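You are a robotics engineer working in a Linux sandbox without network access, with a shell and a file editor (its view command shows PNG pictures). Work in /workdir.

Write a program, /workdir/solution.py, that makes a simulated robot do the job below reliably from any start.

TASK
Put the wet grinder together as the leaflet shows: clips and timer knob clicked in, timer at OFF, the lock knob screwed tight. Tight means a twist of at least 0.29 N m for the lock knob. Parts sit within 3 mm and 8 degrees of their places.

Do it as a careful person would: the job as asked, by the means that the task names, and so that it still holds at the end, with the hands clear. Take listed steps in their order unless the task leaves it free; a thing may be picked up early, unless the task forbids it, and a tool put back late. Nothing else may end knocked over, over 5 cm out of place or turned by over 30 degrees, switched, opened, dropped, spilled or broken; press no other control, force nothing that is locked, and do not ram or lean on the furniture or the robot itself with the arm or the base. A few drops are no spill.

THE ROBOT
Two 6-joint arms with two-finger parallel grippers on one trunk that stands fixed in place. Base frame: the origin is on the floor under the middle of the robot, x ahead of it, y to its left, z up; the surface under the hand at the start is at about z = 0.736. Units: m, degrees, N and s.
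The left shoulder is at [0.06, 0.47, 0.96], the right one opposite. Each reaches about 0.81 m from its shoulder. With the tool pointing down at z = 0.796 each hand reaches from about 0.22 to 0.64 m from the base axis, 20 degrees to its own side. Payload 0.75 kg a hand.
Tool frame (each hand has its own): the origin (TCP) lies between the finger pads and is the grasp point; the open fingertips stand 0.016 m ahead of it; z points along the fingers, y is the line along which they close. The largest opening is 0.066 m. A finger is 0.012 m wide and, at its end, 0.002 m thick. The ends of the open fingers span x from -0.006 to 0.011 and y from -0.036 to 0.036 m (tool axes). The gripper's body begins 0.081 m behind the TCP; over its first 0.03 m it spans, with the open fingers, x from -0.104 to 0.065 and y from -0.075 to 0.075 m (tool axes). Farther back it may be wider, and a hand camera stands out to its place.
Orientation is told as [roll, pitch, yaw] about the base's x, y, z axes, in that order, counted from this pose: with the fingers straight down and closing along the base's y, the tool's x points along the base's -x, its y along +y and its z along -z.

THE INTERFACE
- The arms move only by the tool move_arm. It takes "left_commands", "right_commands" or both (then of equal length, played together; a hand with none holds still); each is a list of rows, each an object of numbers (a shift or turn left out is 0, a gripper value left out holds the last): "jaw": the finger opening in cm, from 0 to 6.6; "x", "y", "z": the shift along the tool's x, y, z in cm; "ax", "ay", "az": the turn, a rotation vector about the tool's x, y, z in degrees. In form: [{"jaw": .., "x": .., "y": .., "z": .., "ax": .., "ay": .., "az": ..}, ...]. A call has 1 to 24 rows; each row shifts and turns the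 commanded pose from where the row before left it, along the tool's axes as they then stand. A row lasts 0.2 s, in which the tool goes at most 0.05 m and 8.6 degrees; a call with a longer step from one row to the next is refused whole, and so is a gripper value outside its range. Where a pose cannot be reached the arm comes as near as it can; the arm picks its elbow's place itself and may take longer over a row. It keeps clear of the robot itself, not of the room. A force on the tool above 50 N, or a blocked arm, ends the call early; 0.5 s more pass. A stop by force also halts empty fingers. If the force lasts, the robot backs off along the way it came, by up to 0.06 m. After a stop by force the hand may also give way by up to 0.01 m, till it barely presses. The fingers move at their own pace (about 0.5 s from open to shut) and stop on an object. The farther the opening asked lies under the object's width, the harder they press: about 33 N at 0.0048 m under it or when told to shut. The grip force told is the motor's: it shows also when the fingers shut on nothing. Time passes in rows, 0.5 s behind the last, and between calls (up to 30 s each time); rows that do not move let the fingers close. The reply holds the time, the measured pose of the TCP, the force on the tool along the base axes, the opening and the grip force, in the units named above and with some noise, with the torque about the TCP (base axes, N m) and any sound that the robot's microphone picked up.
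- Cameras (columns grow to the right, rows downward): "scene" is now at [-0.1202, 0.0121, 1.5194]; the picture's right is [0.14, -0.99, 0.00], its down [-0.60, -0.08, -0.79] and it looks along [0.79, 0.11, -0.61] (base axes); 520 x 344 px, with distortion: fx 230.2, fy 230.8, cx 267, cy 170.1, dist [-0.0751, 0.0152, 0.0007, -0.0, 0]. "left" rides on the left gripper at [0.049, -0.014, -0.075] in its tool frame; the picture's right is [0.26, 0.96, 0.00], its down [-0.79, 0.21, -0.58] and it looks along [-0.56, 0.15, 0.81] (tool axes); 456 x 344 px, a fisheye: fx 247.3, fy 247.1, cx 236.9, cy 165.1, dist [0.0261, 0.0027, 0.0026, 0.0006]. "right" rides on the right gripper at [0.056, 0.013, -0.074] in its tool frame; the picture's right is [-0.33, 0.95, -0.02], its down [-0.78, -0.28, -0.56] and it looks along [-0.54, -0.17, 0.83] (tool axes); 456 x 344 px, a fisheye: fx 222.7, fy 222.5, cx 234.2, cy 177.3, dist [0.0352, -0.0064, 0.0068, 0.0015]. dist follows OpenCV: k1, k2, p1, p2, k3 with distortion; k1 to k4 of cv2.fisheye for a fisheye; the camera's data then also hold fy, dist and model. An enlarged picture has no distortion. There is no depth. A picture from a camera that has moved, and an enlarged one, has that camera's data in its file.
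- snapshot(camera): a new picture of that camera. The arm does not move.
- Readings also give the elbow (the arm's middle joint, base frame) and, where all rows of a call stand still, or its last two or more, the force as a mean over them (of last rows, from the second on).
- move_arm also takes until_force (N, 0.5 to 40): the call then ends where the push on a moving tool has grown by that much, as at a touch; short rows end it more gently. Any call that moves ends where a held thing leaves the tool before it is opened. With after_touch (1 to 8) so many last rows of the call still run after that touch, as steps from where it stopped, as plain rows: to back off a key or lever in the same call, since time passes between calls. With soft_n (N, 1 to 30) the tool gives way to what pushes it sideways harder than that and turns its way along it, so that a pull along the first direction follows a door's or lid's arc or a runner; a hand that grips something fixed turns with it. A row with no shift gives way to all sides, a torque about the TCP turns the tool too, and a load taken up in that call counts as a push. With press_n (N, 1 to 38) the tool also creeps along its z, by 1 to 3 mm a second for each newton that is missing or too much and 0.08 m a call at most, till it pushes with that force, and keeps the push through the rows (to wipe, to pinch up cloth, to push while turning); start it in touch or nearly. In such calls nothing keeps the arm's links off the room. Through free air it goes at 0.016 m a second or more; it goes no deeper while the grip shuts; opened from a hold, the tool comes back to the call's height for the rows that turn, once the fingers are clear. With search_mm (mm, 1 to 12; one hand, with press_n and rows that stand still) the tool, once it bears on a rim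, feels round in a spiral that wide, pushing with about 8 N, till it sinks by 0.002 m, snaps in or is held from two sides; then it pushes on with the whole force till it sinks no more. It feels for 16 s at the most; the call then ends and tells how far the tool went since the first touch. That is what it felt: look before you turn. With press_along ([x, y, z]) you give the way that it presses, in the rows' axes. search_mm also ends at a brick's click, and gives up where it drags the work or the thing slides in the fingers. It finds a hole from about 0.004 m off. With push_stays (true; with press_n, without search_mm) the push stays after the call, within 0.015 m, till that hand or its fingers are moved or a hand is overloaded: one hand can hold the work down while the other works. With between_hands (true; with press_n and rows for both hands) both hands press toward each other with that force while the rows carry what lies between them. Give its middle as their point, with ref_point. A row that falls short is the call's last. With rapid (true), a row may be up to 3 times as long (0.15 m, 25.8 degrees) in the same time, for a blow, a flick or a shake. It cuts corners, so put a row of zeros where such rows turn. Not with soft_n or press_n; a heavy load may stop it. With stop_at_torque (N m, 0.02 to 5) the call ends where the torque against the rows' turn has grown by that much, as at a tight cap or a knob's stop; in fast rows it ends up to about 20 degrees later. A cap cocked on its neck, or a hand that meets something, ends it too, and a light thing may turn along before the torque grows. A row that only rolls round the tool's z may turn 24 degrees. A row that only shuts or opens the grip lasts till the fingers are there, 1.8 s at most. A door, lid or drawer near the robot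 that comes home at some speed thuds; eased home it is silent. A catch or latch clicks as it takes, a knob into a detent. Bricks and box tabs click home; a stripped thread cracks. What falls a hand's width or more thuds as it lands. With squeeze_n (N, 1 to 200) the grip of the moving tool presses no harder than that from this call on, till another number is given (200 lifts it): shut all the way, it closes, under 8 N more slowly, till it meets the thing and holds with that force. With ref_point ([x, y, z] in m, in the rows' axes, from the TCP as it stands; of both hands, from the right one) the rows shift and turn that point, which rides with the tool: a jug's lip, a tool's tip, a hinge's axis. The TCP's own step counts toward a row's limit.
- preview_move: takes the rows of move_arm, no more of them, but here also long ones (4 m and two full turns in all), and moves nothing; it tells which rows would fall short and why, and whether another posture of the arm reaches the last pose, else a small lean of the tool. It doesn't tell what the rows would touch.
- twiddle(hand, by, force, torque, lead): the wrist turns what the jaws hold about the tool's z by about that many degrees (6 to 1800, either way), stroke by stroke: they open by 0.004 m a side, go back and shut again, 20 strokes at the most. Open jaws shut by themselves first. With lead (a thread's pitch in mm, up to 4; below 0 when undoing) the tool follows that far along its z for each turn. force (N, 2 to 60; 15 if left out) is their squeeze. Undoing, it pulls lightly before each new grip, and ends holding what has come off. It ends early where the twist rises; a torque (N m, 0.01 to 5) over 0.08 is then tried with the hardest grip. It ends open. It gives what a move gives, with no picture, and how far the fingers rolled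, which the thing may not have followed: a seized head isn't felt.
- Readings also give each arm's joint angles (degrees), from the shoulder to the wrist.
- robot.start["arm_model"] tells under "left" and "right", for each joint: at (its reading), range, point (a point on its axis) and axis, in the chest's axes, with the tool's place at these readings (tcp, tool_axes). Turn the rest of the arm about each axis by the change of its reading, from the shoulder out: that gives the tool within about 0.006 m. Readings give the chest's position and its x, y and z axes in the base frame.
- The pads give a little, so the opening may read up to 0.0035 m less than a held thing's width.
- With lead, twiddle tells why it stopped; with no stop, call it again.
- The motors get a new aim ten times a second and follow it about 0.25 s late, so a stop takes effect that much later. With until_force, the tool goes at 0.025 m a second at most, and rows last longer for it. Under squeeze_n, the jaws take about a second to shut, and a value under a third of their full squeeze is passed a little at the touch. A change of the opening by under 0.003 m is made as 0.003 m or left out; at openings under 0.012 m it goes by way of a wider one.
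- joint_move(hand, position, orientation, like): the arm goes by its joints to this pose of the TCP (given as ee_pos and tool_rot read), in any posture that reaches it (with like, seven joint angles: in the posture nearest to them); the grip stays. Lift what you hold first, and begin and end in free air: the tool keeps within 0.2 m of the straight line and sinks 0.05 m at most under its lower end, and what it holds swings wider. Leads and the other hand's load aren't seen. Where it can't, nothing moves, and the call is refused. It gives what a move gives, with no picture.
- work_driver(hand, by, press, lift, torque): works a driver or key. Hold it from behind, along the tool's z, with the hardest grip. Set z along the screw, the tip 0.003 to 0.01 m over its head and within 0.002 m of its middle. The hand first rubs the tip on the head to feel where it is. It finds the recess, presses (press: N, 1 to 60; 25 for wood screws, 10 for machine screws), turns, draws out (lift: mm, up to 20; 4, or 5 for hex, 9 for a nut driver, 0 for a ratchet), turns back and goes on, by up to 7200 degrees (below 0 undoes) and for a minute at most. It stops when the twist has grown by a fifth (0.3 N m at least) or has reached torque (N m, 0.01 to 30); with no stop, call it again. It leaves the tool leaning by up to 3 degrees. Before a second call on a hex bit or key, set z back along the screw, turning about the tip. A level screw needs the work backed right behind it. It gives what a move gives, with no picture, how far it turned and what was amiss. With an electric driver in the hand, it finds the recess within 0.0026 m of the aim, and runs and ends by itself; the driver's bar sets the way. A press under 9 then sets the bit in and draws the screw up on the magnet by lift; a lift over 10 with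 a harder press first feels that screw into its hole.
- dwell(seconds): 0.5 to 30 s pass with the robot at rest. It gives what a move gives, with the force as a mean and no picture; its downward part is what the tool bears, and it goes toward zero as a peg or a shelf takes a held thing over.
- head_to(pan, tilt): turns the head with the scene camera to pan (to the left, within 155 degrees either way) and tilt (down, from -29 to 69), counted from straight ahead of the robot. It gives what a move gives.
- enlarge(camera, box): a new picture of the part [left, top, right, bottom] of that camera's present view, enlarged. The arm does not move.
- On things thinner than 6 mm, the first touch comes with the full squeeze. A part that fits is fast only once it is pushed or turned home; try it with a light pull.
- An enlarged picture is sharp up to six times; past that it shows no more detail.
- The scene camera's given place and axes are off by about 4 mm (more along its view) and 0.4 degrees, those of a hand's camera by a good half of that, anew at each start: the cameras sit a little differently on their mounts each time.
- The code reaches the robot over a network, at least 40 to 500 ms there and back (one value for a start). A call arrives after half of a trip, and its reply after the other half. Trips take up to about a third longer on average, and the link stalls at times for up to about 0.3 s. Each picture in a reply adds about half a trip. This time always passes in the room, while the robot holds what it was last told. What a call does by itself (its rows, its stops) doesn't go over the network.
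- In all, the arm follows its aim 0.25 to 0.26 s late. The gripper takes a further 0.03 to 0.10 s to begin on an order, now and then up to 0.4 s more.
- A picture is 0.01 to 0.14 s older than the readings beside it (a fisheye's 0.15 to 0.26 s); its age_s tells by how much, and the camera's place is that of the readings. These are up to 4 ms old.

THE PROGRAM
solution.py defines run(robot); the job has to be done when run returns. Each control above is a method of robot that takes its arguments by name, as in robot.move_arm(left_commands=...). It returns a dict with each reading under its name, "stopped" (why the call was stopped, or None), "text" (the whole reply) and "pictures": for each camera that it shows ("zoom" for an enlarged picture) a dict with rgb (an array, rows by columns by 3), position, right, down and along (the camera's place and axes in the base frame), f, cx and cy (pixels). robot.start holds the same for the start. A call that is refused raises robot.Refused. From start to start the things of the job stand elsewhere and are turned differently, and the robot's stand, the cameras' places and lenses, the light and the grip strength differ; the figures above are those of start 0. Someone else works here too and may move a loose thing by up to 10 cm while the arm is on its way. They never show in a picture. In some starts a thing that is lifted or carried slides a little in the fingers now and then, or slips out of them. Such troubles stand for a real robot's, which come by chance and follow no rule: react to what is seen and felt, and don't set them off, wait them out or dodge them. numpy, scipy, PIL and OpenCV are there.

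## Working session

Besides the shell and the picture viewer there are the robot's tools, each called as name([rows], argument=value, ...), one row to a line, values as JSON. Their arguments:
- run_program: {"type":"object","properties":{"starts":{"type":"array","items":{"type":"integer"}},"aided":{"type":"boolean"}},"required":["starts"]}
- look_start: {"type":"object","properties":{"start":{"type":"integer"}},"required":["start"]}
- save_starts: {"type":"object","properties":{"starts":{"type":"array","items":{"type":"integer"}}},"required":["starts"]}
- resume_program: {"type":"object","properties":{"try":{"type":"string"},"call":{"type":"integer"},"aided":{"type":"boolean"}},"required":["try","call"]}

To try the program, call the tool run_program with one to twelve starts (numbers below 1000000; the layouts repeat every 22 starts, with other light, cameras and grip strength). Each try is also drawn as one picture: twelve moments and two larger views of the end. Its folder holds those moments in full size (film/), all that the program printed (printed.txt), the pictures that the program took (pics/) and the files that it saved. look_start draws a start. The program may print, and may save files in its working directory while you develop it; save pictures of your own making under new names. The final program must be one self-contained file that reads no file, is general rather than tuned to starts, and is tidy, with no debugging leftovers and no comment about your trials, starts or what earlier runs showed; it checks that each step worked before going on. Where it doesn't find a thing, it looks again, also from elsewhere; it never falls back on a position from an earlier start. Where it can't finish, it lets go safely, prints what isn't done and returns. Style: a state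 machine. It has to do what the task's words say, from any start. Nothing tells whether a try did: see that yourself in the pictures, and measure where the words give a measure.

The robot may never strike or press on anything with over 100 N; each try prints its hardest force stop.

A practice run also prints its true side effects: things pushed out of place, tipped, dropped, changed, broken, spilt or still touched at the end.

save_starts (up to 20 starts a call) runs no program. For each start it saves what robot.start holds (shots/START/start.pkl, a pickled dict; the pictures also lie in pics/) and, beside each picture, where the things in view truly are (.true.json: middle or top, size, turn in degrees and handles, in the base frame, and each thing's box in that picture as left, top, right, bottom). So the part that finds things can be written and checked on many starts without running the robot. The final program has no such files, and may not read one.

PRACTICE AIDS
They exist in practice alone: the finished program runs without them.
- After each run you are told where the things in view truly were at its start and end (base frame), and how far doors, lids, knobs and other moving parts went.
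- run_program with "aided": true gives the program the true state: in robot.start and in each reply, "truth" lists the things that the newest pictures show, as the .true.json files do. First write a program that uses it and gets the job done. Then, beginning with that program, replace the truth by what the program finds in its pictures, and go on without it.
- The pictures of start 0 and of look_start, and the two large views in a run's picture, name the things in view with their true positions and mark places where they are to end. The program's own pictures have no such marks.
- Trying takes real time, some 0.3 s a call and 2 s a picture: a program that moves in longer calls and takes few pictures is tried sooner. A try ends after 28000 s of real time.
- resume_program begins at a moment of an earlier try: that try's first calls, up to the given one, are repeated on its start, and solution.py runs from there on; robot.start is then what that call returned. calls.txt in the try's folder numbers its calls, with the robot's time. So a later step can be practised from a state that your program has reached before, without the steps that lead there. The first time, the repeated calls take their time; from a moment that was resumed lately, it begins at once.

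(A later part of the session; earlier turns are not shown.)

```bash
cd /workdir && cat src/30_vision.py
```

```text
# ---------------------------------------------------------------- frames, pictures and the belief about them

class Frame:
    """A pose in its parent frame, or in the world if it has none."""
    size = 6

    def __init__(self, T=None, parent=None):
        self.T = np.eye(4) if T is None else T
        self.parent = parent

    @property
    def world(self):
        return self.T if self.parent is None else self.parent.world @ self.T

    @property
    def at(self):
        return self.world[:3, 3]

    def chain(self):
        return [self] + (self.parent.chain() if self.parent else [])

    def seen_from(self, other):
        return inverse(other.world) @ self.world

    def basis(self):
        """The twists that the frame's unknowns give it."""
        return np.eye(6)

    def nudge(self, change):
        self.T = nudged(self.T, change)


class Body(Frame):
    name = ""

    def __init__(self, shape, T=None, parent=None):
        super().__init__(T, parent)
        self.shape, self.scale = shape, 1.0

    def point(self, local):
        return apply(self.world, np.asarray(local) * self.scale)

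    def local(self, points):
        return apply(inverse(self.world), points) / self.scale

    def sized(self, T):
        """Poses from the catalogue, at this body's size."""
        T = np.array(T)
        T[..., :3, 3] *= self.scale
        return T

    @property
    def middle(self):
        return self.point(self.shape.middle)

    def distance(self, points, limit):
        """Signed distances of points from the body, up to a limit."""
        local = self.local(points)
        near = (np.abs(local - self.shape.middle) < self.shape.half + limit).all(-1)
        distance = np.full(near.shape, limit)
        if near.any():
            distance[near] = np.minimum(self.shape.distance(local[near]) * self.scale, limit)
        return distance

    def hides(self, points, eye):
        return self.shape.hides(self.local(points), self.local(eye))


class Part(Body):
    def __init__(self, kind):
        super().__init__(kind.shape)
        self.kind, self.name, self.mass = kind, kind.name, kind.mass
        self.found = self.fast = False
        self.done = kind.name == "base"
        self.seat = None
        self.last_seen = []

    def lose(self):
        self.found, self.last_seen = self.done, [self.at]

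    def offset(self, place):
        """The twist that takes a place to the part, in the axes of the place's parent."""
        T = self.seen_from(place.parent) @ self.sized(self.kind.alike)
        return difference(T[(T[:, :3, :3] * place.T[:3, :3]).sum((1, 2)).argmax()], place.T)

    def seated(self):
        """Whether it is in its place, though perhaps not yet pressed or screwed home."""
        rise = {"lock knob": 9, "clip": 4.5, "timer knob": 4.5}.get(self.name, 3)
        return bool(self.seat) and (np.abs(self.offset(self.seat)) < spread((3, 3, rise), 6)).all()

    @property
    def entry(self):
        return self.kind.entry * self.scale

    def cloud(self):
        return self.shape.cloud(float(np.clip(self.shape.reach / 14, 2 * MM, 12 * MM))) * self.scale

    def resting(self, spot, R):
        """Its pose when it lies, turned by R, with its middle over a spot of the ground."""
        p = spot - R @ self.shape.middle * self.scale
        p[2] = spot[2] - (self.cloud() @ R[2]).min()
        return pose(p, R)


def camera_pose(picture):
    u, _, vt = np.linalg.svd(np.array([picture["right"], picture["down"], picture["along"]]).T)
    return pose(picture["position"], u @ vt)


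def doubled(normals):
    x, y = normals[..., 0], normals[..., 1]
    return np.stack([x * x - y * y, 2 * x * y], -1)


def sample(image, uv):
    flat = np.asarray(uv, np.float32).reshape(-1, 2)
    grid = np.resize(flat, (len(flat) // 512 + 1, 512, 2))
    values = cv2.remap(image, grid, None, cv2.INTER_LINEAR, borderMode=cv2.BORDER_REPLICATE)
    return values.reshape(-1, *image.shape[2:])[:len(flat)].reshape(uv.shape[:-1] + image.shape[2:])


class View:
    """A picture with its lens and the frame of its camera."""

    def __init__(self, picture, camera):
        self.camera = camera
        self.rgb = cv2.GaussianBlur(np.asarray(picture["rgb"], np.float32), (0, 0), 0.8)
        self.size = np.array(self.rgb.shape[1::-1])
        self.focus = np.array([picture["f"], picture.get("fy", picture["f"])])
        self.centre = np.array([picture["cx"], picture["cy"]]) - 0.5
        self.lens, self.dist = picture.get("model"), picture.get("dist")
        tone = np.log(self.rgb + 25)
        self.tone = tone + 0.7 * (tone - tone.mean(2, keepdims=True))
        self.fields = {}

    def pixels(self, seen):
        """Picture positions of points that are given in the camera's axes."""
        if self.lens == "fisheye":
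            r = np.hypot(seen[..., :1], seen[..., 1:2]) + 1e-12
            a = np.minimum(np.arctan2(r, seen[..., 2:]), 1.5)
            flat = seen[..., :2] * (a / r * np.polyval(np.r_[self.dist[::-1], 1], a * a))
        else:
            flat = seen[..., :2] / np.maximum(seen[..., 2:], 1e-3)
            if self.lens:
                k1, k2, p1, p2, k3 = self.dist
                x, y = flat[..., 0], flat[..., 1]
                rr = x * x + y * y
                gain = 1 + rr * (k1 + rr * (k2 + rr * k3))
                flat = np.stack([x * gain + 2 * p1 * x * y + p2 * (rr + 2 * x * x),
                                 y * gain + 2 * p2 * x * y + p1 * (rr + 2 * y * y)], -1)
        return flat * self.focus + self.centre

    def project(self, points):
        return self.pixels(apply(inverse(self.camera.world), points))

    def shows(self, uv, margin=3):
        inside = ((uv > margin) & (uv < self.size - 1 - margin)).all(-1)
        if self.lens == "fisheye":
            inside &= (((uv - self.centre) / self.focus) ** 2).sum(-1) < 1.04
        return inside

    def pixel_size(self, point):
        return np.linalg.norm(point - self.camera.at) / self.focus[0]

    def field(self, blur):
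        """Edge directions as doubled angles, with a length near 1 on clear edges."""
        if blur not in self.fields:
            gx, gy = (cv2.Scharr(self.tone, -1, *d) / 32 for d in ((1, 0), (0, 1)))
            xx, yy, xy = (gx * gx).sum(2), (gy * gy).sum(2), (gx * gy).sum(2)
            field = np.dstack([xx - yy, 2 * xy]) / (xx + yy + 0.04 ** 2)[..., None]
            self.fields[blur] = cv2.GaussianBlur(field, (0, 0), blur) if blur else field
        return self.fields[blur]

    def unhidden(self, points, bodies):
        keep, eye = self.shows(self.project(points)), self.camera.at
        for body in bodies:
            if keep.any():
                keep[keep] = ~body.hides(points[keep], eye)
        return keep

    def outline(self, body, others=(), gap=3.0):
        """The body's visible edge points (own axes), their picture positions and their normals there."""
        every = max(1, round(gap * self.pixel_size(body.middle) / Shape.SPACING))
        points, along, lifted = body.shape.outline(body.local(self.camera.at), every)
        keep = self.unhidden(body.point(lifted), [other for other in others if other is not body])
        points, along = points[keep], along[keep]
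        uv = self.project(body.point(points))
        run = unit(self.project(body.point(points + 0.1 * MM * along)) - uv)
        return points, uv, run[:, ::-1] * [1, -1]

    def colours(self, part, others):
        """The picture's colours at the points of a part that show."""
        points, eye = part.cloud() / part.scale, part.local(self.camera.at)
        points = part.point(points[~part.shape.hides(points + MM * unit(eye - points), eye)])
        return sample(self.rgb, self.project(points[self.unhidden(points, [other for other in others if other is not part])]))

    def agreement(self, uv, normals, blur=0):
        return (sample(self.field(blur), uv) * doubled(normals)).sum(-1)

    def best_shift(self, uv, normals, span, blur):
        """The shift in pixels at which an outline fits best, and its score there."""
        corner = np.floor(uv.min(0)).astype(int)
        cell = np.round(uv - corner).astype(int)
        w, h = cell.max(0) + 1
        stamp = np.zeros((h, w, 2), np.float32)
        np.add.at(stamp, (cell[:, 1], cell[:, 0]), doubled(normals) / (len(uv) + 10))
        move = np.float32([[1, 0, span - corner[0]], [0, 1, span - corner[1]]])
        area = cv2.warpAffine(self.field(blur), move, (w + 2 * span, h + 2 * span), flags=cv2.INTER_NEAREST)
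        _, score, _, spot = cv2.minMaxLoc(cv2.matchTemplate(area, stamp, cv2.TM_CCORR))
        return np.array(spot) - span, score

    def crossings(self, uv, normals, span):
        """Offsets and weights of the three clearest edges along each normal."""
        steps = np.arange(-span - 1.5, span + 1.6, 0.5)
        line = uv[:, None] + steps[:, None] * normals[:, None]
        side = (normals[:, ::-1] * [1, -1])[:, None]
        tone = sum(sample(self.tone, line + k * side) for k in (-1.3, 0, 1.3)) / 3
        slope = np.linalg.norm(tone[:, 2:] - tone[:, :-2], axis=2)
        a, b, c = slope[:, :-2], slope[:, 1:-1], slope[:, 2:]
        offset = steps[2:-2] + 0.25 * (a - c) / np.minimum(a - 2 * b + c, -1e-9)
        aligned = self.agreement(line[:, 2:-2], normals[:, None])
        weight = np.where((b >= a) & (b > c) & (aligned > 0.1), aligned * b / (b + 0.05), 0)
        best = np.argsort(-weight, axis=1)[:, :3]
        return np.take_along_axis(offset, best, 1), np.take_along_axis(weight, best, 1)


class Match:
    """The edges that a picture shows within a span (pixels) of a body's outline."""

    def __init__(self, view, body, others, span):
        self.view, self.body, self.span = view, body, span
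        self.points, self.uv, self.normals = view.outline(body, others)
        self.count = len(self.points)
        self.offsets, self.weights = view.crossings(self.uv, self.normals, np.ceil(span))
        self.score = view.agreement(self.uv, self.normals).sum() / (self.count + 1)

    def gaps(self):
        """How far each point now lies from its likeliest edge, and the weight of that measurement."""
        moved = self.view.project(self.body.point(self.points)) - self.uv
        gaps = self.offsets - (moved * self.normals).sum(1)[:, None]
        trust = self.weights / (1 + (gaps / (0.6 * self.span)) ** 2) ** 2
        pick = np.arange(self.count), trust.argmax(1)
        noise = np.hypot(0.5, 0.25 * MM / self.view.pixel_size(self.body.middle))
        return gaps[pick], trust[pick] / noise ** 2 / (1 + trust[pick].sum() / 30)


class Belief:
    """One Gaussian over the size of the parts and the poses of all uncertain frames."""

    def __init__(self):
        self.scale = 1.0
        self.cov = np.array([[0.025 ** 2]])
        self.slots = {}

    def remember(self):
        return self.scale, self.cov.copy(), dict(self.slots), [(f, dict(vars(f))) for f in self.slots]

    def recall(self, memory):
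        self.scale, self.cov, self.slots = memory[0], memory[1].copy(), dict(memory[2])
        for frame, values in memory[3]:
            vars(frame).update(values)

    def loosen(self, frame, deviations, keep=1.0):
        """Adds uncertainty to a frame, keeping the given share of what it had."""
        if frame not in self.slots:
            self.slots[frame] = slice(len(self.cov), len(self.cov) + frame.size)
            self.cov = np.pad(self.cov, (0, frame.size))
        slot = self.slots[frame]
        self.cov[slot] *= keep
        self.cov[:, slot] *= keep
        self.cov[slot, slot] += np.diag(deviations ** 2)

    def put(self, frame, parent, T, deviations):
        """Gives a frame a new pose in a parent, unrelated to what was believed of it."""
        frame.parent, frame.T = parent, T
        self.loosen(frame, deviations, keep=0)
        self.nudge(np.zeros(len(self.cov)))

    def hang(self, frame, parent):
        """Lets a frame ride on another parent from now on."""
        motion, axes = self.motion(frame, parent), parent.world[:3, :3].T
        change = np.eye(len(self.cov))
        change[self.slots[frame]] = np.vstack([axes @ motion[:3], axes @ motion[3:6]])
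        self.cov = change @ self.cov @ change.T
        frame.T, frame.parent = frame.seen_from(parent), parent

    def nudge(self, change):
        self.scale *= np.exp(change[0])
        for frame, slot in self.slots.items():
            frame.nudge(change[slot])
            if isinstance(frame, Part):
                frame.scale = self.scale

    def motion(self, frame, other):
        """How the unknowns shift, turn and grow a frame against another, in the world's axes."""
        motion = np.zeros((7, len(self.cov)))
        motion[6, 0] = isinstance(frame, Part)
        for sign, end in ((1, frame), (-1, other)):
            for link in end.chain():
                if link in self.slots:
                    axes = link.parent.world[:3, :3] if link.parent else np.eye(3)
                    shift, turn = axes @ link.basis().reshape(2, 3, -1)
                    shift = shift + np.cross(turn.T, frame.at - link.at).T
                    motion[:6, self.slots[link]] += sign * np.vstack([shift, turn])
        return motion

    def deviations(self, frame, other):
        motion = self.motion(frame, other)[:6]
        return np.sqrt(np.abs(np.diag(motion @ self.cov @ motion.T)))

    @staticmethod
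    def flow(view, body, points, normals):
        """How far edge points move along their normals as the body shifts, turns and grows."""
        world = body.point(points)
        uv = view.project(world + 1e-5 * np.eye(4, 3)[:, None])
        pull = ((uv[:3] - uv[3]) * normals).sum(2).T / 1e-5
        return np.c_[pull, np.cross(world - body.at, pull), (pull * (world - body.at)).sum(1)]

    def sweep(self, view, bodies, others):
        """Tries the three most uncertain ways in which the outlines can move; gives the best change."""
        outlines = [(body, *view.outline(body, others)) for body in bodies]
        flow = np.vstack([self.flow(view, body, p, n) @ self.motion(body, view.camera) for body, p, _, n in outlines])
        if len(flow) < 8:
            return np.zeros(len(self.cov))
        some = slice(None, None, len(flow) // 220 + 1)
        flow = flow[some] / np.sqrt(len(flow[some]))
        variances, modes = np.linalg.eigh(flow @ self.cov @ flow.T)
        sigmas = np.sqrt(np.abs(variances[-3:])) + 1e-6
        ways = self.cov @ flow.T @ modes[:, -3:] / sigmas ** 2
        step = max(1.5, np.prod(5 * sigmas + 2) ** (1 / 3) / 22)
        grid = np.stack(np.meshgrid(*[step * np.arange(-n, n + 1) for n in (2.7 * sigmas / step).round()]), -1).reshape(-1, 3)
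        points, drift = [], []
        for body, p, _, _ in outlines:
            twist, arm = (self.motion(body, view.camera) @ ways).T, (body.point(p) - body.at)[:, None]
            points.append(body.point(p))
            drift.append(twist[:, :3] + np.cross(twist[:, 3:6], arm) + twist[:, 6:] * arm)
        uv = view.project(np.vstack(points)[some] + np.einsum("gk,nkd->gnd", grid, np.vstack(drift)[some]))
        normals = np.vstack([o[3] for o in outlines])[some]
        score = (view.agreement(uv, normals, round(step)) * view.shows(uv)).mean(1)
        return ways @ grid[np.argmax(score * np.exp(-0.015 * ((grid / sigmas) ** 2).sum(1)))]

    def fit(self, pairs, others, spans, start=None):
        """Updates the belief until, for each pair of view and body, the outline lies on the picture's edges."""
        state = np.zeros(len(self.cov)) if start is None else start
        self.nudge(state)
        for span in spans:
            matches = [Match(view, body, others, span) for view, body in pairs]
            used = [(m, self.motion(m.body, m.view.camera), self.flow(m.view, m.body, m.points, m.normals))
                    for m in matches if m.count > 3]
            for _ in range(3):
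                information, pull = np.zeros_like(self.cov), np.zeros_like(state)
                for match, motion, flow in used:
                    gaps, weights = match.gaps()
                    information += motion.T @ ((flow.T * weights) @ flow) @ motion
                    pull += (gaps * weights) @ flow @ motion
                damping = np.eye(len(state)) + self.cov @ information
                change = np.linalg.solve(damping, self.cov @ (pull + information @ state)) - state
                self.nudge(change)
                state = state + change
        cov = np.linalg.solve(damping, self.cov)
        self.cov = (cov + cov.T) / 2
        return matches

    def observe(self, view, bodies, others, groups):
        """Fits the bodies that show in a picture, leaving out those that are not where they were believed to be.

        The coarse search goes by the given groups of bodies, which move independently. Gives the matches by body.
        """
        shown = [body for body in bodies if len(view.outline(body, others)[0]) >= 10]
        if not shown:
            return {}
        memory = self.remember()
        groups = [[body for body in group if body in shown] for group in groups]
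        start = sum(self.sweep(view, group, others) for group in list(filter(None, groups)) or [shown])
        matches = {m.body: m for m in self.fit([(view, body) for body in shown], others, (6, 4, 2.5, 2), start)}
        sound = [body for body in shown if matches[body].score > SEEN]
        if len(sound) < len(shown):
            self.recall(memory)
            if sound:
                matches.update({m.body: m for m in self.fit([(view, b) for b in sound], others, (6, 4, 2.5, 2), start)})
        return matches


SEEN = 0.27  # the share of an outline that must lie on edges
```

```bash
cd /workdir && cat src/20_models.py; sed -n 1,60p dev/off.py; cat dev/skip.py; cat dev/hook.py
```

```text
# ---------------------------------------------------------------- the gripper

FINGERTIP = np.array([2.3, 0, 17.1]) * MM
WIDEST = 66 * MM

FINGERS = {s: Shape(loft((17.1, -2.6, 7.2, s * 0.2, s * 1.4), (-35, -21.2, 17.3, s * 5.5, s * 24.7)),
                    loft((-35, -21.2, 17.3, s * 5.5, s * 24.7), (-62, -31, 20, s * 6.5, s * 24.7),
                         (-78, -31, 20, s * 6.5, s * 24.7), drawn=False),
                    Round(6.2, 24.7, 22, at=(12.9, 0, -62.7), axes=rot_x(-s * np.pi / 2), drawn=False))
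           for s in (-1, 1)}


def palm_shape(camera):
    """The gripper behind its fingers, with the hand camera that stands out to the given place."""
    x, y, z = camera / MM
    bracket = loft((-92, -106, -100, -24, 24), (-108, -114, -56, -24, 24), (-140, -114, -30, -24, 24), drawn=False)
    return Shape(bracket, *[box(*sides, drawn=False) for sides in (
        (-40, 24, -76, 76, -108, -81), (-60, 30, -30, 30, -160, -108), (-40, 40, -45, 45, -240, -160),
        (24, x + 12, y - 12, y + 12, z - 24, z + 8))])


DECK = Shape(box(-300, 185, -620, 620, 400, 845, drawn=False))


# ---------------------------------------------------------------- the grinder

BASE_TOP, SHAFT_TIP, BOARD = 81.8, 215.7, 10.0
SHAFT = np.outer(np.arange(SHAFT_TIP - 3, BASE_TOP, -8), UP) * MM
STUB = (-120.2, -63.4, BASE_TOP)
DRUM_FLOOR = 13.0
TOPS = {"base": BASE_TOP, "drum": DRUM_FLOOR, "cover": 9.0}  # the levels on parts at which other things can lie
ACROSS = rot_y(np.pi / 2)


def base_shape():
    return Shape(cushion(-155.3, 112.3, 117.5, 41, [(57.5, 0), (78, 0), (79.9, 0.5), (81.3, 1.9), (BASE_TOP, 3.8)]),
                 cushion(-157.7, 114.7, 120, 43.5, [(0, 0), (55, 0)], drawn=False),
                 Round(BASE_TOP, 200, 5.6), Round(200, 202.6, 5.6, 3.5), Round(202.6, SHAFT_TIP - 1.2, 3.5),
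                 Round(SHAFT_TIP - 1.2, SHAFT_TIP, 3.5, 2.5),
                 Round(0, 0.5, 7.3, at=STUB), Round(0.5, 8.3, 2.7, at=STUB), Round(8.3, 9.3, 2.7, 1.7, at=STUB))


def drum_shape():
    return Shape(Round(0, DRUM_FLOOR, 93.7, bore=6.8), Round(DRUM_FLOOR, 86, 93.7, bore=90.9), 
                 Round(86, 88, 95.7, bore=90.9), Round(DRUM_FLOOR, 47.5, 11.9, bore=6.8))


def cradle_shape():
    solids = [box(-14.5, 14.5, -14.5, 14.5, 38, 43.5), Round(43.5, 63, 12.6, bore=6.2)]
    for s in (-1, 1):
        y = s * 45.2
        solids += [box(-76, 76, s * 30.2, s * 35.2, 0, 6.9), box(-11.6, 11.6, s * 35.2, s * 55.8, 0, 6.9),
                   loft((6.9, -5.8, 5.8, y - 3.9, y + 3.9), (30.6, -5.8, 5.8, y - 3.9, y + 3.9),
                        (32.3, -5.1, 5.1, y - 3.1, y + 3.1))]
        for x0, x1, top in ((s * 70.3, s * 76, 37.8), (s * 14.5, s * 20.2, 43.5)):
            prong = [(5.4, 6.9), (5.4, top - 4), (6.6, top), (13.5, top), (18.9, 6.9)]
            solids += [box(x0, x1, -30.2, 30.2, 0, 6.9), box(x0, x1, -5.4, 5.4, 6.9, 12.8)]
            solids += [Block([(x, t * y, z) for x in (x0, x1) for y, z in prong]) for t in (-1, 1)]
    return Shape(*solids)


def stone_shape():
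    return Shape(Round(-19.8, 19.8, 27.9, axes=ACROSS), Round(-22.1, -19.8, 25.6, 27.9, axes=ACROSS),
                 Round(19.8, 22.1, 27.9, 25.6, axes=ACROSS), Round(-30, 30, 4.8, axes=ACROSS))


def clip_shape():
    return Shape(box(-4.6, 4.6, -12.4, 12.4, 11.6, 22.8),
                 loft((0, -2.4, 2.4, -4.1, 4.1), (1.5, -2.4, 2.4, -5, 5), (11.6, -2.4, 2.4, -5, 5)))


def wiper_shape():
    return Shape(box(-8.1, -4.1, -10, 10, 0, 42.1), box(4.1, 8.1, -10, 10, 0, 42.1),
                 box(-4.1, 4.1, -10, -6.1, 0, 42.1), box(-4.1, 4.1, 6.1, 10, 0, 42.1),
                 box(8.1, 42, -1.7, 1.7, 0, 33.9), box(8.1, 24, -7.5, 7.5, 0, 2.5))


def lock_shape():
    return Shape(Round(0, 14.7, 10.7), Round(14.7, 26.2, 19.6), Round(26.2, 28, 19.6, 13.8))


def cover_shape():
    return Shape(Round(0, 6.5, 89, bore=86, drawn=False), Round(6.5, 9, 96.2, bore=23.4), Round(9, 25, 26.5, bore=23.4))


def timer_shape():
    return Shape(Round(0, 10.4, 16.8), box(-15.4, 15.4, -5.3, 5.3, 10.4, 24.2), box(2.7, 13.5, -1.3, 1.3, 24.2, 24.4))


def ring_shape(radius, height):
    return Shape(Round(0, height, radius, bore=6.5))


class Hold:
    """The pose of a hand on a part: the fingers close on a point and lean about the line along which they close."""

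    def __init__(self, point, width, lean, across=0, depth=5.5, cost=0.0):
        R = rot_z(across * DEG) @ rot_y(np.pi - lean * DEG)
        beyond = max(3.0, depth - 4 * abs(np.sin(lean * DEG))) * MM
        self.point, self.width = np.array(point) * MM, width * MM
        self.T = pose(self.point + R @ (beyond * UP - FINGERTIP), R)
        self.cost = cost + (lean / 40) ** 2


def holds(point, width, lean, step=5, **how):
    return [Hold(point, width, a, **how) for a in np.arange(-lean, lean + 1, step)]


def clip_holds():
    """Holds on the ends of a clip's head; the slanting ones stay clear of what the clip may lie on."""
    slanting = [(a, np.cos(a * DEG), np.sin(a * DEG)) for a in (*range(8, 33, 4), *range(50, 131, 10))]
    return holds((0, 0, 19.5), 24.9, 16, 4, depth=4.5) + [
        Hold((s * (min(3.6 - 4.9 * abs(cos), 2.6) - 3 * sin), 0, 17.2 + 3.8 * cos), 24.9, s * a, depth=3,
             cost=20 * (a > 32))
        for a, cos, sin in slanting for s in (-1, 1)]


CLIP_PRESSES = [Hold((np.clip(a, -3, 3), 0, 27.6), 0, a, depth=3, cost=(a / 4) ** 2) for a in range(-8, 9, 2)]
KNOB_PRESSES = [Hold((0, 0, 31), 0, a, across, depth=3) for a in range(-40, 41, 10) for across in range(0, 360, 30)]


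def turns(count, about_axis=rot_z):
    return [pose(R=about_axis(2 * np.pi * k / count)) for k in range(count)]


def place(x, y, z, yaw=0):
    return pose(np.array([x, y, z]) * MM, rot_z(yaw * DEG))


class Kind:
    """What is known of a kind of part before it is seen.

    alike: turns that leave it unchanged; rests: its other ways of lying; on, seats: where it belongs;
    entry: the height (mm) over its seat at which it first meets what takes it;
    slack: the height (mm) from which it slides home by itself; mass: in kg.
    """

    def __init__(self, name, shape, colour, alike, grips=(), on=None, seats=(), entry=0.0, rests=(), slack=0.0, mass=0.02):
        self.name, self.shape, self.colour, self.alike = name, shape, colour, np.array(alike)
        self.holds, self.on, self.seats, self.entry, self.mass = list(grips), on, seats, entry * MM, mass
        self.rests, self.slack = [np.eye(3)] + list(rests), slack * MM

    def period(self, rest):
        """The turn about the vertical, in degrees, after which it lies as before."""
        return next(a for a in (10, 180, 360) if np.isclose(rest @ self.alike[:, :3, :3], rot_z(a * DEG) @ rest).all((1, 2)).any())


def ring(name, colour, radius, height, level, grip, rests=()):
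    return Kind(name, ring_shape(radius, height), colour, turns(36) + [about(height / 2 * MM * UP, rot_x(np.pi)) @ T for T in turns(36)],
                holds((0, 0, grip), 2 * radius, 60 if not rests else 90), "base", [place(0, 0, level)],
                SHAFT_TIP - level, rests)


def catalogue():
    """The kinds of parts in the order of the leaflet."""
    sideways = [rot_x(np.pi / 2), rot_x(-np.pi / 2)]
    return [
        Kind("base", base_shape(), "white", turns(1), 
             [h for a in range(0, 360, 15) for h in holds((0, 0, BASE_TOP + 18), 11.2, 70, across=a, depth=14)], mass=2.5),
        ring("coupling", "dark", 25.6, 11.5, BASE_TOP, 8.0),
        Kind("drum", drum_shape(), "grey", turns(36), holds((0, 0, 41), 23.8, 40, 2.5, depth=10), "base",
             [place(0, 0, 93.3)], SHAFT_TIP - 93.3, mass=1.4),
        ring("collar", "blue", 11.5, 9.5, 141, 7.5),
        Kind("cradle", cradle_shape(), "white", turns(2),
             [h for a in range(0, 180, 10) for h in holds((0, 0, 55), 25.2, 50, across=a, depth=7)], "base",
             [place(0, 0, 114.1, 90)], SHAFT_TIP - 150.5, mass=0.1),
        Kind("stone", stone_shape(), "grey", [a @ b for a in turns(2) for b in turns(90, rot_x)],
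             holds((0, 0, 0), 55.8, 27, 3, depth=7), "cradle", [place(44.2, 0, 20), place(-44.2, 0, 20, 180)], 29,
             slack=10, mass=0.42),
        Kind("clip", clip_shape(), "yellow", turns(2), clip_holds(), "cradle",
             [place(73, 0, 26.4), place(-73, 0, 26.4, 180)], 12, [ACROSS, rot_x(np.pi)]),
        Kind("wiper", wiper_shape(), "green", turns(1),
             [h for a in (0, 180) for h in holds((0, 0, 34), 20, 50, across=a, depth=9)], "cradle",
             [place(0, 45.2, 6.9, 90), place(0, -45.2, 6.9, -90)], 26, sideways + [rot_y(-np.pi / 2)], 10),
        ring("sleeve", "grey", 10.5, 19.2, 177.3, 12, [ACROSS]),
        ring("washer", "yellow", 16.2, 8.6, 196.5, 7.2),
        Kind("lock knob", lock_shape(), "dark", turns(36), holds((0, 0, 20), 39.2, 45, depth=7), "base",
             [place(0, 0, 205.1)], SHAFT_TIP - 205.1),
        Kind("cover", cover_shape(), "white", turns(36), holds((0, 0, 18.5), 53, 50, depth=7), "base",
             [place(0, 0, 175)], 48, mass=0.1),
        Kind("timer knob", timer_shape(), "red", turns(1),
             [h for a in (0, 180) for h in holds((0, 0, 19), 10.6, 60, across=a)]
             + [h for a in (90, 270) for h in holds((0, 0, 19), 31, 60, across=a, cost=0.5)], "base",
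             [place(STUB[0], STUB[1], BASE_TOP + 2.4)], 7),
    ]
import glob
for f in sorted(glob.glob('/workdir/src/*.py'))+['/workdir/dev/hook.py','/workdir/dev/dbg.py']: exec(compile(open(f).read(),f,'exec'))
def note(*w): print(*w)
def ck(run,n): return unpickle(sorted(glob.glob('/workdir/runs/%s/ck_%s*'%(run,n)))[-1])
import json
from PIL import Image
def fview(f,camera):
    d=json.load(open(f[:-3]+'json'));d['rgb']=np.array(Image.open(f).convert('RGB'));return View(d,camera)
PATIENCE=4
_fin=Job.finish
def finish(self):
    if self.todo and self.part.name not in('coupling','drum','cradle') and not (self.arm and self.arm.held):
        note('SKIP',self.part.name);print('SKIP',self.part.name);self.todo.pop(0);self.setbacks=self.rounds=self.presses=0;return self.choose
    _fin(self)
Job.finish=finish
import pickle,time,os,sys,traceback
np.set_printoptions(suppress=True,linewidth=200,precision=3)
def overlay(view,bodies,others,k=1.5,label=''):
    im=cv2.resize(cv2.cvtColor(view.raw,cv2.COLOR_RGB2BGR),None,fx=k,fy=k,interpolation=cv2.INTER_CUBIC)
    for b in bodies:
        _,uv,n=view.outline(b,others,gap=2.5)
        if len(uv):
            for p,s in zip((uv+.5)*k-.5,view.agreement(uv,n)): cv2.circle(im,(int(p[0]*8),int(p[1]*8)),6,(0,255,0) if s>.3 else (255,0,255),-1,cv2.LINE_AA,3)
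    cv2.putText(im,label,(2,14),0,.5,(0,0,0),3);cv2.putText(im,label,(2,14),0,.5,(0,255,255))
    return im
_vi=View.__init__
def _vinit(self,picture,camera): _vi(self,picture,camera);self.raw=np.asarray(picture['rgb'],np.uint8)
View.__init__=_vinit
TRUE={'grinder motor base':'base','drive coupling':'coupling','grinder drum':'drum','seal collar':'collar','roller cradle':'cradle','roller stone':'stone','batter wiper':'wiper','thrust washer':'washer','drum cover':'cover','axle clip':'clip','lock knob':'lock knob','timer knob':'timer knob','pressure sleeve':'sleeve'}
```

```bash
cd /workdir && cat dev/dbg.py; cat dev/sim.py; cat tools/l.sh; cat tools/simall.sh; cat tools/rep.py
```

```text
class Proxy:
    def __init__(s,robot): s.r=robot;s.n=0;s.t=0;s.truth=None;s.log=[]
    def __getstate__(s): return dict(n=s.n,t=s.t,truth=None,log=[])
    def __setstate__(s,d): s.__dict__.update(d)
    def __getattr__(s,k):
        a=getattr(s.__dict__['r'],k)
        if k in('start','Refused'): return a
        def f(**kw):
            s.n+=1;r=a(**kw);s.t=r.get('time_s',s.t)
            if r.get('pictures'): s.truth=r.get('truth')
            s.log.append((s.n,k,kw,{x:y for x,y in r.items() if x!='pictures'}))
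            x=[l for l in r['text'].splitlines() if any(w in l.lower() for w in('sound','heard','click','thud','crack'))]
            if x: note('SOUND',x)
            return r
        return f
PX=None;LOGF=None;NP=[0];JOB=None
def note(*w):
    print('%d %.0fs'%(PX.n,PX.t),*[np.round(x,1 if np.abs(x).max()>.9 else 3).tolist() if isinstance(x,(np.ndarray,float)) else x for x in w],file=LOGF,flush=True)
_ob=Belief.observe
def _observe(self,view,bodies,others,*a,**k):
    m=_ob(self,view,bodies,others,*a,**k);p=JOB.todo[0] if JOB.todo else None
    cv2.imwrite('v%03d.jpg'%PX.n,overlay(view,list(m)+(JOB.arm.fingers if JOB.arm else []),others,label=' '*22+'%s %s'%(JOB.now,p and p.name)))
    pickle.dump(dict(lens={k:v for k,v in vars(view).items() if k in('focus','centre','lens','dist')},cam=view.camera.world,scale=self.scale,truth=PX.truth,state=JOB.now,side=JOB.arm and JOB.arm.side,hand=JOB.arm and JOB.arm.hand.world,width=JOB.arm and JOB.arm.width,
        bodies=[(JOB.scene.parts.index(b),b.name,b.world,getattr(b.parent,'name','grip'),m[b].score if b in m else None) for b in bodies]),open('w%03d.pkl'%PX.n,'wb'))
    s=' '.join('%s:%.2f/%d'%(b.name[:4],x.score,x.count) for b,x in m.items() if b in(p,JOB.scene.base,JOB.scene.cradle) or x.score<.4)
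    e=''
    for b in m:
        T=[b.middle-t['centre'] for t in PX.truth or [] if TRUE.get(t['name'])==b.name]
        if T and b in(p,JOB.scene.base): e+=' %s%s'%(b.name[:4],(min(T,key=np.linalg.norm)*1000).round(1).tolist())
    note('  look',len(m),s,e);return m
Belief.observe=_observe
class Done(Exception): pass
def tr(name,near):
    return min([t for t in PX.truth if TRUE.get(t['name'])==name],key=lambda t:np.linalg.norm(near-t['centre']))
def save(self,name):
    class Pk(pickle.Pickler):
        def persistent_id(s,o):
            if isinstance(o,type) and globals().get(o.__name__) is o and o.__module__==Job.__module__: return o.__name__
            return SHAPES.get(id(o))
    with open('ck_%03d_%s_%s.pkl'%(PX.n,self.now,name.split()[0]),'wb') as f: Pk(f).dump(self)
def _step(self,state):
    self.now=state.__name__;name=self.todo[0].name if self.todo else '-'
    note('==',self.now,name,'cpu %.0f'%time.process_time())
    save(self,name)
    if STOP(self.now,name): raise Done
    try: return state()
    except Trouble as t: note('TROUBLE',t);raise
Job.step=_step
View.__getstate__=lambda s:{k:v for k,v in vars(s).items() if k not in('rgb','tone','fields','raw')}
KINDS=catalogue();catalogue=lambda:KINDS
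SHAPES={**{id(k):('kind',i) for i,k in enumerate(KINDS)},**{id(k.shape):('shape',i) for i,k in enumerate(KINDS)},**{id(v):('finger',i) for i,v in FINGERS.items()}}
STOP=lambda state,part:False
RESUME=None;AFTER=None
def unpickle(path):
    class Up(pickle.Unpickler):
        def persistent_load(s,i): return globals()[i] if isinstance(i,str) else FINGERS[i[1]] if i[0]=='finger' else KINDS[i[1]] if i[0]=='kind' else KINDS[i[1]].shape
    J=Up(open(path,'rb')).load();J.planner.fouling={}
    if hasattr(J,'upright') and not hasattr(J,'drag'):
        J.stage=J.choose;J.drag=12.;J.rounds=J.presses=0;J.bearing=J.upright;J.scene.sides={a:J.scene.table.at+(.57,a.sign*.29,0) for a in J.arms}
        for p in J.scene.parts: p.done=p not in J.todo;p.fast=False
        for a in J.arms: a.snapped=False;J.scene.eyes[a].palette=Palette()
    return J
def run(robot):
    global PX,LOGF,JOB
    LOGF=open('log.txt','w')
    try:
        if RESUME and robot.start.get('time_s',1)>0:
            JOB=unpickle(RESUME);PX=JOB.robot;PX.r=robot
            AFTER(JOB) if AFTER else JOB.run(getattr(JOB,JOB.now))
        else:
            pickle.dump(robot.start,open('start.pkl','wb'));PX=Proxy(robot);JOB=Job(PX);JOB.run()
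    except Done: pass
    except Exception: print(traceback.format_exc()[-900:])
    save(JOB,'END');pickle.dump(PX.log,open('calls.pkl','wb'));print('left:',[p.name for p in JOB.todo][:1])
# offline plan of the whole job: python dev/sim.py START.. ; parts are teleported
import sys
exec(open('/workdir/dev/off.py').read())
def note(*w): pass
def ready(s,run=os.environ.get('RUN','040')):
    J=unpickle(sorted(glob.glob('/workdir/runs/%s_start%d/ck_*pull_base*'%(run,s)))[0]);S=J.scene;J.planner.fouling={}
    for p in S.parts: p.found=p in J.belief.slots;p.mass=p.kind.mass
    S.map_table(fview(sorted(glob.glob('/workdir/runs/%s_start%d/pics/*zoom.png'%(run,s)))[0],S.head.camera)) if setattr(S,'palette',S.head.palette) is None else 0
    sh=J.planner.base_shift(0)
    if sh is not None: S.base.T=shifted(S.base.T,sh)
    return J
def sim(J,until=None):
    S=J.scene;out=[];n=0
    while J.todo and J.part.name!=until:
        p=J.part;t=time.process_time();n+=1
        if n>60: break
        try: st=J.choose()
        except Trouble as e: st=None;out.append('\n  !!%s'%p.name)
        t=time.process_time()-t
        if st==J.find:
            p.found=True;p.seat=Frame(p.sized(p.kind.seats)[0],S.named(p.kind.on)[0]);out.append('?'+p.name)
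        elif st==J.turn_cradle:
            try: pl=J.planner.stroke(S.cradle,J.spin,J.arm);out.append('turn%s%.0f'%(pl.arm.side[0],pl.spin/DEG));a=pl.spin
            except Trouble: out.append('!!turn');a=J.spin
            S.cradle.T=S.cradle.T@pose(R=rot_z(a));continue
        elif st:
            pl=J.plan;J.arm=pl.arm
            out.append('%s:%s%.1f/%.0f%s%s'%(p.name[:4],pl.arm.side[0],pl.cost,180-tilt_of(p.world@pl.grip)/DEG,'>' if pl.stopover is not None else '','(%.0fs)'%t if t>4 else ''))
            if pl.stopover is not None: p.parent=S.table;p.T=inverse(S.table.world)@pl.stopover;continue
        p.parent,p.T=p.seat.parent,p.seat.T;J.todo.pop(0);p.done=True;J.rounds=0
    return ' '.join(out)
if __name__=='__main__' and len(sys.argv)>1:
    for s in map(int,sys.argv[1:]):
        J=ready(s);print(s,'D',[round(float(np.linalg.norm((J.scene.base.at-a.root[:3,3])[:2])),3) for a in J.arms],sim(J),flush=True)
# compact log of a run (default: newest)
for d in $(ls -d /workdir/runs/${1:-$(ls /workdir/runs | tail -1 | cut -c1-3)}*); do echo "## $(basename $d)"; grep -v "${2:-==\|look\|align\|width\|press\|at grip\|mass}" $d/log.txt | cut -c1-${3:-130}; done
export OMP_NUM_THREADS=1
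python dev/sim.py 0 1 2 3 4 5 > /tmp/a.txt 2>&1 &  python dev/sim.py 6 7 8 9 10 11 > /tmp/b.txt 2>&1; wait; cat /tmp/a.txt /tmp/b.txt
def rep(f,*pairs):
    f='/workdir/'+f;s=open(f).read()
    for a,b in zip(pairs[::2],pairs[1::2]):
        assert s.count(a)==1,(f,s.count(a),a[:80])
        s=s.replace(a,b)
    open(f,'w').write(s)
def between(f,a,b,new):
    f='/workdir/'+f;s=open(f).read();assert s.count(a)==1,(f,s.count(a),a);i=s.index(a);j=s.index(b,i+len(a)) if b else len(s)
    open(f,'w').write(s[:i]+new+s[j:])
```

```bash
cd /workdir && cat tools/rows.py; cat tools/f.py; grep -n "stone" runs/042_start6/log.txt | grep -v look | head -40; grep "== pick drum\|== carry drum\|== align drum" runs/042_start*/log.txt | head -12
```

```text
# aim joint angles per row of a call: rows.py RUN CALL
import sys
exec(open('/workdir/dev/off.py').read())
L=pickle.load(open('/workdir/runs/%s/calls.pkl'%sys.argv[1],'rb'));aim={};prev=None
for n,k,kw,r in L:
    if k=='joint_move': aim[kw['hand']]=pose(kw['position'],Rotation.from_euler('xyz',kw['orientation'],degrees=True).as_matrix()@FINGERS_DOWN)
    if k=='move_arm':
        s='left' if 'left_commands' in kw else 'right';sg=1 if s=='left' else -1;root=pose((.06,sg*.47,.96));show=str(n) in sys.argv[2:]
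        Q=lambda r:np.array(r[s+'_joint angles'])[[0,1,3,4,5,6]]*[-sg,1,1,-sg,1,-sg]
        if show: print(n,'from',Q(prev),prev[s+'_ee_pos'],prev[s+'_contact_force'])
        m=re.search(r'row (\d+)',r['stopped'] or '')
        for i,w in enumerate(kw[s+'_commands']):
            if s not in aim: break
            aim[s]=aim[s]@pose([w.get(c,0)/100 for c in 'xyz'],rotation(np.radians([w.get('a'+c,0) for c in 'xyz'])))
            if show and (not m or i<=int(m[1])): print('  ',i+1,np.degrees(backward(inverse(root)@aim[s])).round(1),aim[s][:3,3].round(3))
        if show: print(' to',Q(r),r[s+'_ee_pos'],r[s+'_contact_force'],(r['stopped'] or '')[11:60])
    if 'left_ee_pos' in r: prev=r
import pickle,sys,glob
d=sorted(glob.glob('/workdir/runs/'+sys.argv[1]+'*'))[-1];a,b=int(sys.argv[2]),int(sys.argv[3])
for n,k,kw,r in pickle.load(open(d+'/calls.pkl','rb')):
    if a<=n<=b and k not in('snapshot','enlarge'):
        s=kw.get('hand') or ('left' if 'left_commands' in kw else 'right')
        print(n,k[:5],s[0],len(kw.get(s+'_commands',[])),r[s+'_ee_pos'],'F',r[s+'_contact_force'],'M',r[s+'_moment'],'q',[round(x) for i,x in enumerate(r[s+'_joint angles']) if i!=2],r[s+'_gripper_width'],(r['stopped'] or '')[11:70])
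100:133 269s == choose stone cpu 37
101:133 269s plan stone right 1.2 2.8 False 0.0
102:133 269s == pick stone cpu 47
106:139 291s == carry stone cpu 47
107:141 300s == align stone cpu 48
112:146 308s == insert stone cpu 49
114:147 311s == release stone cpu 49
116:151 315s seated stone True [0.727, 0.648, 0.89, -0.002, 0.396, 0.529]
117:151 315s == choose stone cpu 50
118:151 315s == tick_off stone cpu 50
119:151 315s == choose stone cpu 50
120:151 315s plan stone right 3.4 24.0 False 0.0
121:151 315s == pick stone cpu 54
125:157 331s == carry stone cpu 54
127:158 333s == recover stone cpu 55
129:159 333s == carry stone cpu 55
131:161 338s == recover stone cpu 56
133:162 338s == carry stone cpu 56
134:165 347s == align stone cpu 57
139:171 357s == insert stone cpu 58
141:172 360s == release stone cpu 58
143:176 364s seated stone True [1.9, -0.1, 0.7, -0.0, 2.9, -1.0]
144:176 364s == choose stone cpu 59
145:176 364s == tick_off stone cpu 59
runs/042_start0/log.txt:83 141s == pick drum cpu 33
runs/042_start0/log.txt:95 162s == carry drum cpu 34
runs/042_start0/log.txt:100 189s == align drum cpu 34
runs/042_start1/log.txt:355 400s == pick drum cpu 64
runs/042_start1/log.txt:367 418s == carry drum cpu 64
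runs/042_start1/log.txt:374 453s == align drum cpu 65
runs/042_start11/log.txt:72 117s == pick drum cpu 29
runs/042_start11/log.txt:84 138s == carry drum cpu 29
runs/042_start11/log.txt:89 163s == align drum cpu 30
runs/042_start11/log.txt:100 180s == pick drum cpu 31
runs/042_start11/log.txt:108 192s == carry drum cpu 32
runs/042_start11/log.txt:110 195s == carry drum cpu 33
```

```bash
cd /workdir && python tools/rows.py 042_start0 95 96 | awk 'NR<14 || /to|from/ || NR%3==0'; python tools/rows.py 042_start6 157 158;  python tools/f.py 042_start6 159 172; cat tools/rowdata.py
```

```text
95 from [-15.4  25.6 112.6 -15.4  19.3  21.8] [0.5001, 0.3304, 0.7981] [15.0, -4.8, -1.3]
   1 [-15.6  21.9 111.8 -14.6  19.8  21.1] [0.513 0.326 0.832]
   2 [-15.4  20.6 110.9 -14.9  20.2  21.3] [0.52  0.325 0.846]
   3 [-15.4  20.1 110.9 -14.5  20.8  20.9] [0.519 0.325 0.85 ]
   4 [-15.4  19.6 110.8 -14.2  21.4  20.5] [0.519 0.325 0.854]
   5 [-15.4  19.  110.7 -13.8  22.   20.1] [0.519 0.325 0.858]
   6 [-15.4  18.5 110.6 -13.5  22.6  19.7] [0.519 0.325 0.862]
   7 [-15.4  18.  110.5 -13.2  23.2  19.4] [0.518 0.325 0.866]
   8 [-15.4  17.5 110.3 -12.9  23.8  19.1] [0.518 0.325 0.87 ]
   9 [-15.4  17.1 110.2 -12.7  24.3  18.8] [0.518 0.325 0.873]
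   10 [-15.4  16.7 110.1 -12.4  24.7  18.6] [0.517 0.325 0.876]
 to [-15.5  21.3 111.2 -11.7  25.1  18.1] [0.5013, 0.3296, 0.8317] [0.9, 1.1, -25.7] 
96 from [-15.5  21.3 111.2 -11.7  25.1  18.1] [0.5013, 0.3296, 0.8317] [0.9, 1.1, -25.7]
   2 [-15.5  15.9 109.4 -14.   22.7  20.2] [0.528 0.32  0.891]
   5 [-15.5  14.2 108.8 -12.8  25.2  18.9] [0.526 0.321 0.904]
   8 [-15.5  12.5 108.  -11.8  27.9  17.7] [0.524 0.321 0.92 ]
   11 [-15.5  10.7 106.9 -10.9  30.7  16.7] [0.523 0.321 0.937]
   14 [-15.5   9.  105.6 -10.1  33.6  15.7] [0.521 0.322 0.954]
   17 [-15.5   7.5 104.2  -9.4  36.5  14.9] [0.52  0.322 0.971]
   20 [-15.5   5.8 102.2  -8.8  40.1  14. ] [0.518 0.322 0.991]
   23 [-15.5   4.3  99.8  -8.2  44.1  13.2] [0.516 0.323 1.014]
 to [-15.6   8.2 100.3  -7.8  45.8  13.2] [0.5109, 0.3241, 0.9745] [3.9, -1.5, -23.6] 
157 from [ 24.4  42.1  81.   29.4  48.4 -78.9] [0.5177, -0.1812, 0.797] [1.9, -0.8, 8.3]
   1 [ 24.5  37.8  80.   29.1  49.1 -78.1] [ 0.53  -0.175  0.843]
   2 [ 24.5  36.6  79.8  28.5  50.4 -77.2] [ 0.53  -0.176  0.854]
   3 [ 24.5  35.4  79.5  27.9  51.7 -76.3] [ 0.529 -0.176  0.866]
   4 [ 24.5  34.9  79.3  27.7  52.4 -75.8] [ 0.528 -0.176  0.872]
 to [ 24.5  41.6  80.5  27.5  52.3 -76.4] [0.5095, -0.1854, 0.8018] [17.9, 8.8, -31.3] 
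158 from [ 24.5  41.6  80.5  27.5  52.3 -76.4] [0.5095, -0.1854, 0.8018] [17.9, 8.8, -31.3]
   1 [ 24.5  37.   79.4  27.1  53.3 -75.4] [ 0.522 -0.18   0.85 ]
   2 [ 24.5  35.2  78.8  26.4  55.4 -74.1] [ 0.52  -0.18   0.868]
   3 [ 24.5  33.1  77.9  25.5  58.2 -72.6] [ 0.519 -0.181  0.891]
   4 [ 24.5  31.2  76.5  24.7  61.1 -71. ] [ 0.517 -0.182  0.913]
   5 [ 24.5  29.6  74.8  24.   64.2 -69.5] [ 0.516 -0.182  0.936]
   6 [ 24.5  28.2  72.7  23.4  67.4 -68. ] [ 0.514 -0.183  0.959]
 to [ 24.5  41.5  79.2  25.   58.6 -72.9] [0.4966, -0.1926, 0.806] [2.8, 2.7, -1.0] row 5 (right hand): the force on the tool passed 
160 joint r 0 [0.4965, -0.1936, 0.805] F [2.7, 0.5, -7.0] M [0.03, 0.26, 0.05] q [24, 42, 79, 25, 58, -73] 0.0538 
161 move_ r 24 [0.4867, -0.1993, 0.8248] F [2.2, 1.5, -1.1] M [-0.05, 0.38, 0.08] q [24, 41, 76, 22, 67, -68] 0.0538 row 6 (right hand): the force on the tool passed its limit 
163 joint r 0 [0.4869, -0.2007, 0.8241] F [4.6, 0.9, -6.6] M [0.06, 0.29, 0.1] q [24, 41, 76, 22, 67, -68] 0.0538 
164 move_ r 24 [0.4068, 0.0333, 1.0538] F [-8.6, -12.8, -8.7] M [-0.32, 0.35, 0.0] q [56, 36, 43, -2, 74, -21] 0.0538 
165 move_ r 6 [0.4213, 0.0561, 0.9709] F [2.1, 3.1, 0.7] M [-0.46, 0.2, -0.02] q [56, 43, 46, -2, 65, -21] 0.0538 
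167 move_ r 8 [0.4224, 0.0552, 0.9242] F [-0.3, 0.4, -0.3] M [-0.42, 0.24, -0.03] q [56, 44, 51, -1, 58, -22] 0.0538 
169 move_ r 5 [0.4222, 0.0548, 0.9228] F [-2.7, -3.9, -1.5] M [-0.32, 0.35, -0.03] q [56, 44, 51, -1, 58, -22] 0.0538 
170 move_ r 5 [0.4203, 0.0559, 0.9214] F [-11.6, -19.1, -6.8] M [0.29, -0.02, 0.01] q [56, 44, 52, -1, 58, -22] 0.0538 
171 move_ r 6 [0.4239, 0.0549, 0.9214] F [2.7, 4.7, -0.2] M [-0.38, 0.27, -0.05] q [56, 44, 52, -1, 58, -22] 0.0538 
172 move_ r 7 [0.4247, 0.0566, 0.8957] F [7.1, 10.8, 11.4] M [-0.55, 0.17, -0.11] q [56, 46, 55, -2, 53, -22] 0.0537 
# per-row aim joints for all calls of runs -> /tmp/rows.pkl
import sys
exec(open('/workdir/dev/off.py').read())
OUT=[]
for d in sorted(glob.glob('/workdir/runs/%s*'%sys.argv[1])):
  L=pickle.load(open(d+'/calls.pkl','rb'));aim={};prev=None
  for n,k,kw,r in L:
    if k=='joint_move': aim[kw['hand']]=pose(kw['position'],Rotation.from_euler('xyz',kw['orientation'],degrees=True).as_matrix()@FINGERS_DOWN)
    if k=='move_arm':
        s='left' if 'left_commands' in kw else 'right';sg=1 if s=='left' else -1;root=pose((.06,sg*.47,.96))
        Q=lambda r:np.degrees(backward(inverse(root)@pose(r[s+'_ee_pos'],Rotation.from_euler('xyz',r[s+'_tool_rot'],degrees=True).as_matrix()@FINGERS_DOWN)))
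        m=re.search(r'row (\d+)',r['stopped'] or '')
        if s in aim:
            A=[np.degrees(backward(inverse(root)@aim[s]))]
            for i,w in enumerate(kw[s+'_commands']):
                aim[s]=aim[s]@pose([w.get(c,0)/100 for c in 'xyz'],rotation(np.radians([w.get('a'+c,0) for c in 'xyz'])))
                if not m or i<int(m[1]): A.append(np.degrees(backward(inverse(root)@aim[s])))
            OUT.append(dict(run=d.split('/')[-1],n=n,s=s,A=np.array(A),q0=Q(prev),q=Q(r),F=np.array(r[s+'_contact_force']),M=np.array(r[s+'_moment']),w=r[s+'_gripper_width'],g=r[s+'_grip_force'],stop=r['stopped'],dt=r['time_s']-prev['time_s'],text=r['text']))
            if m: aim.pop(s)
    if 'left_ee_pos' in r: prev=r
pickle.dump(OUT,open('/tmp/rows.pkl','wb'))
```

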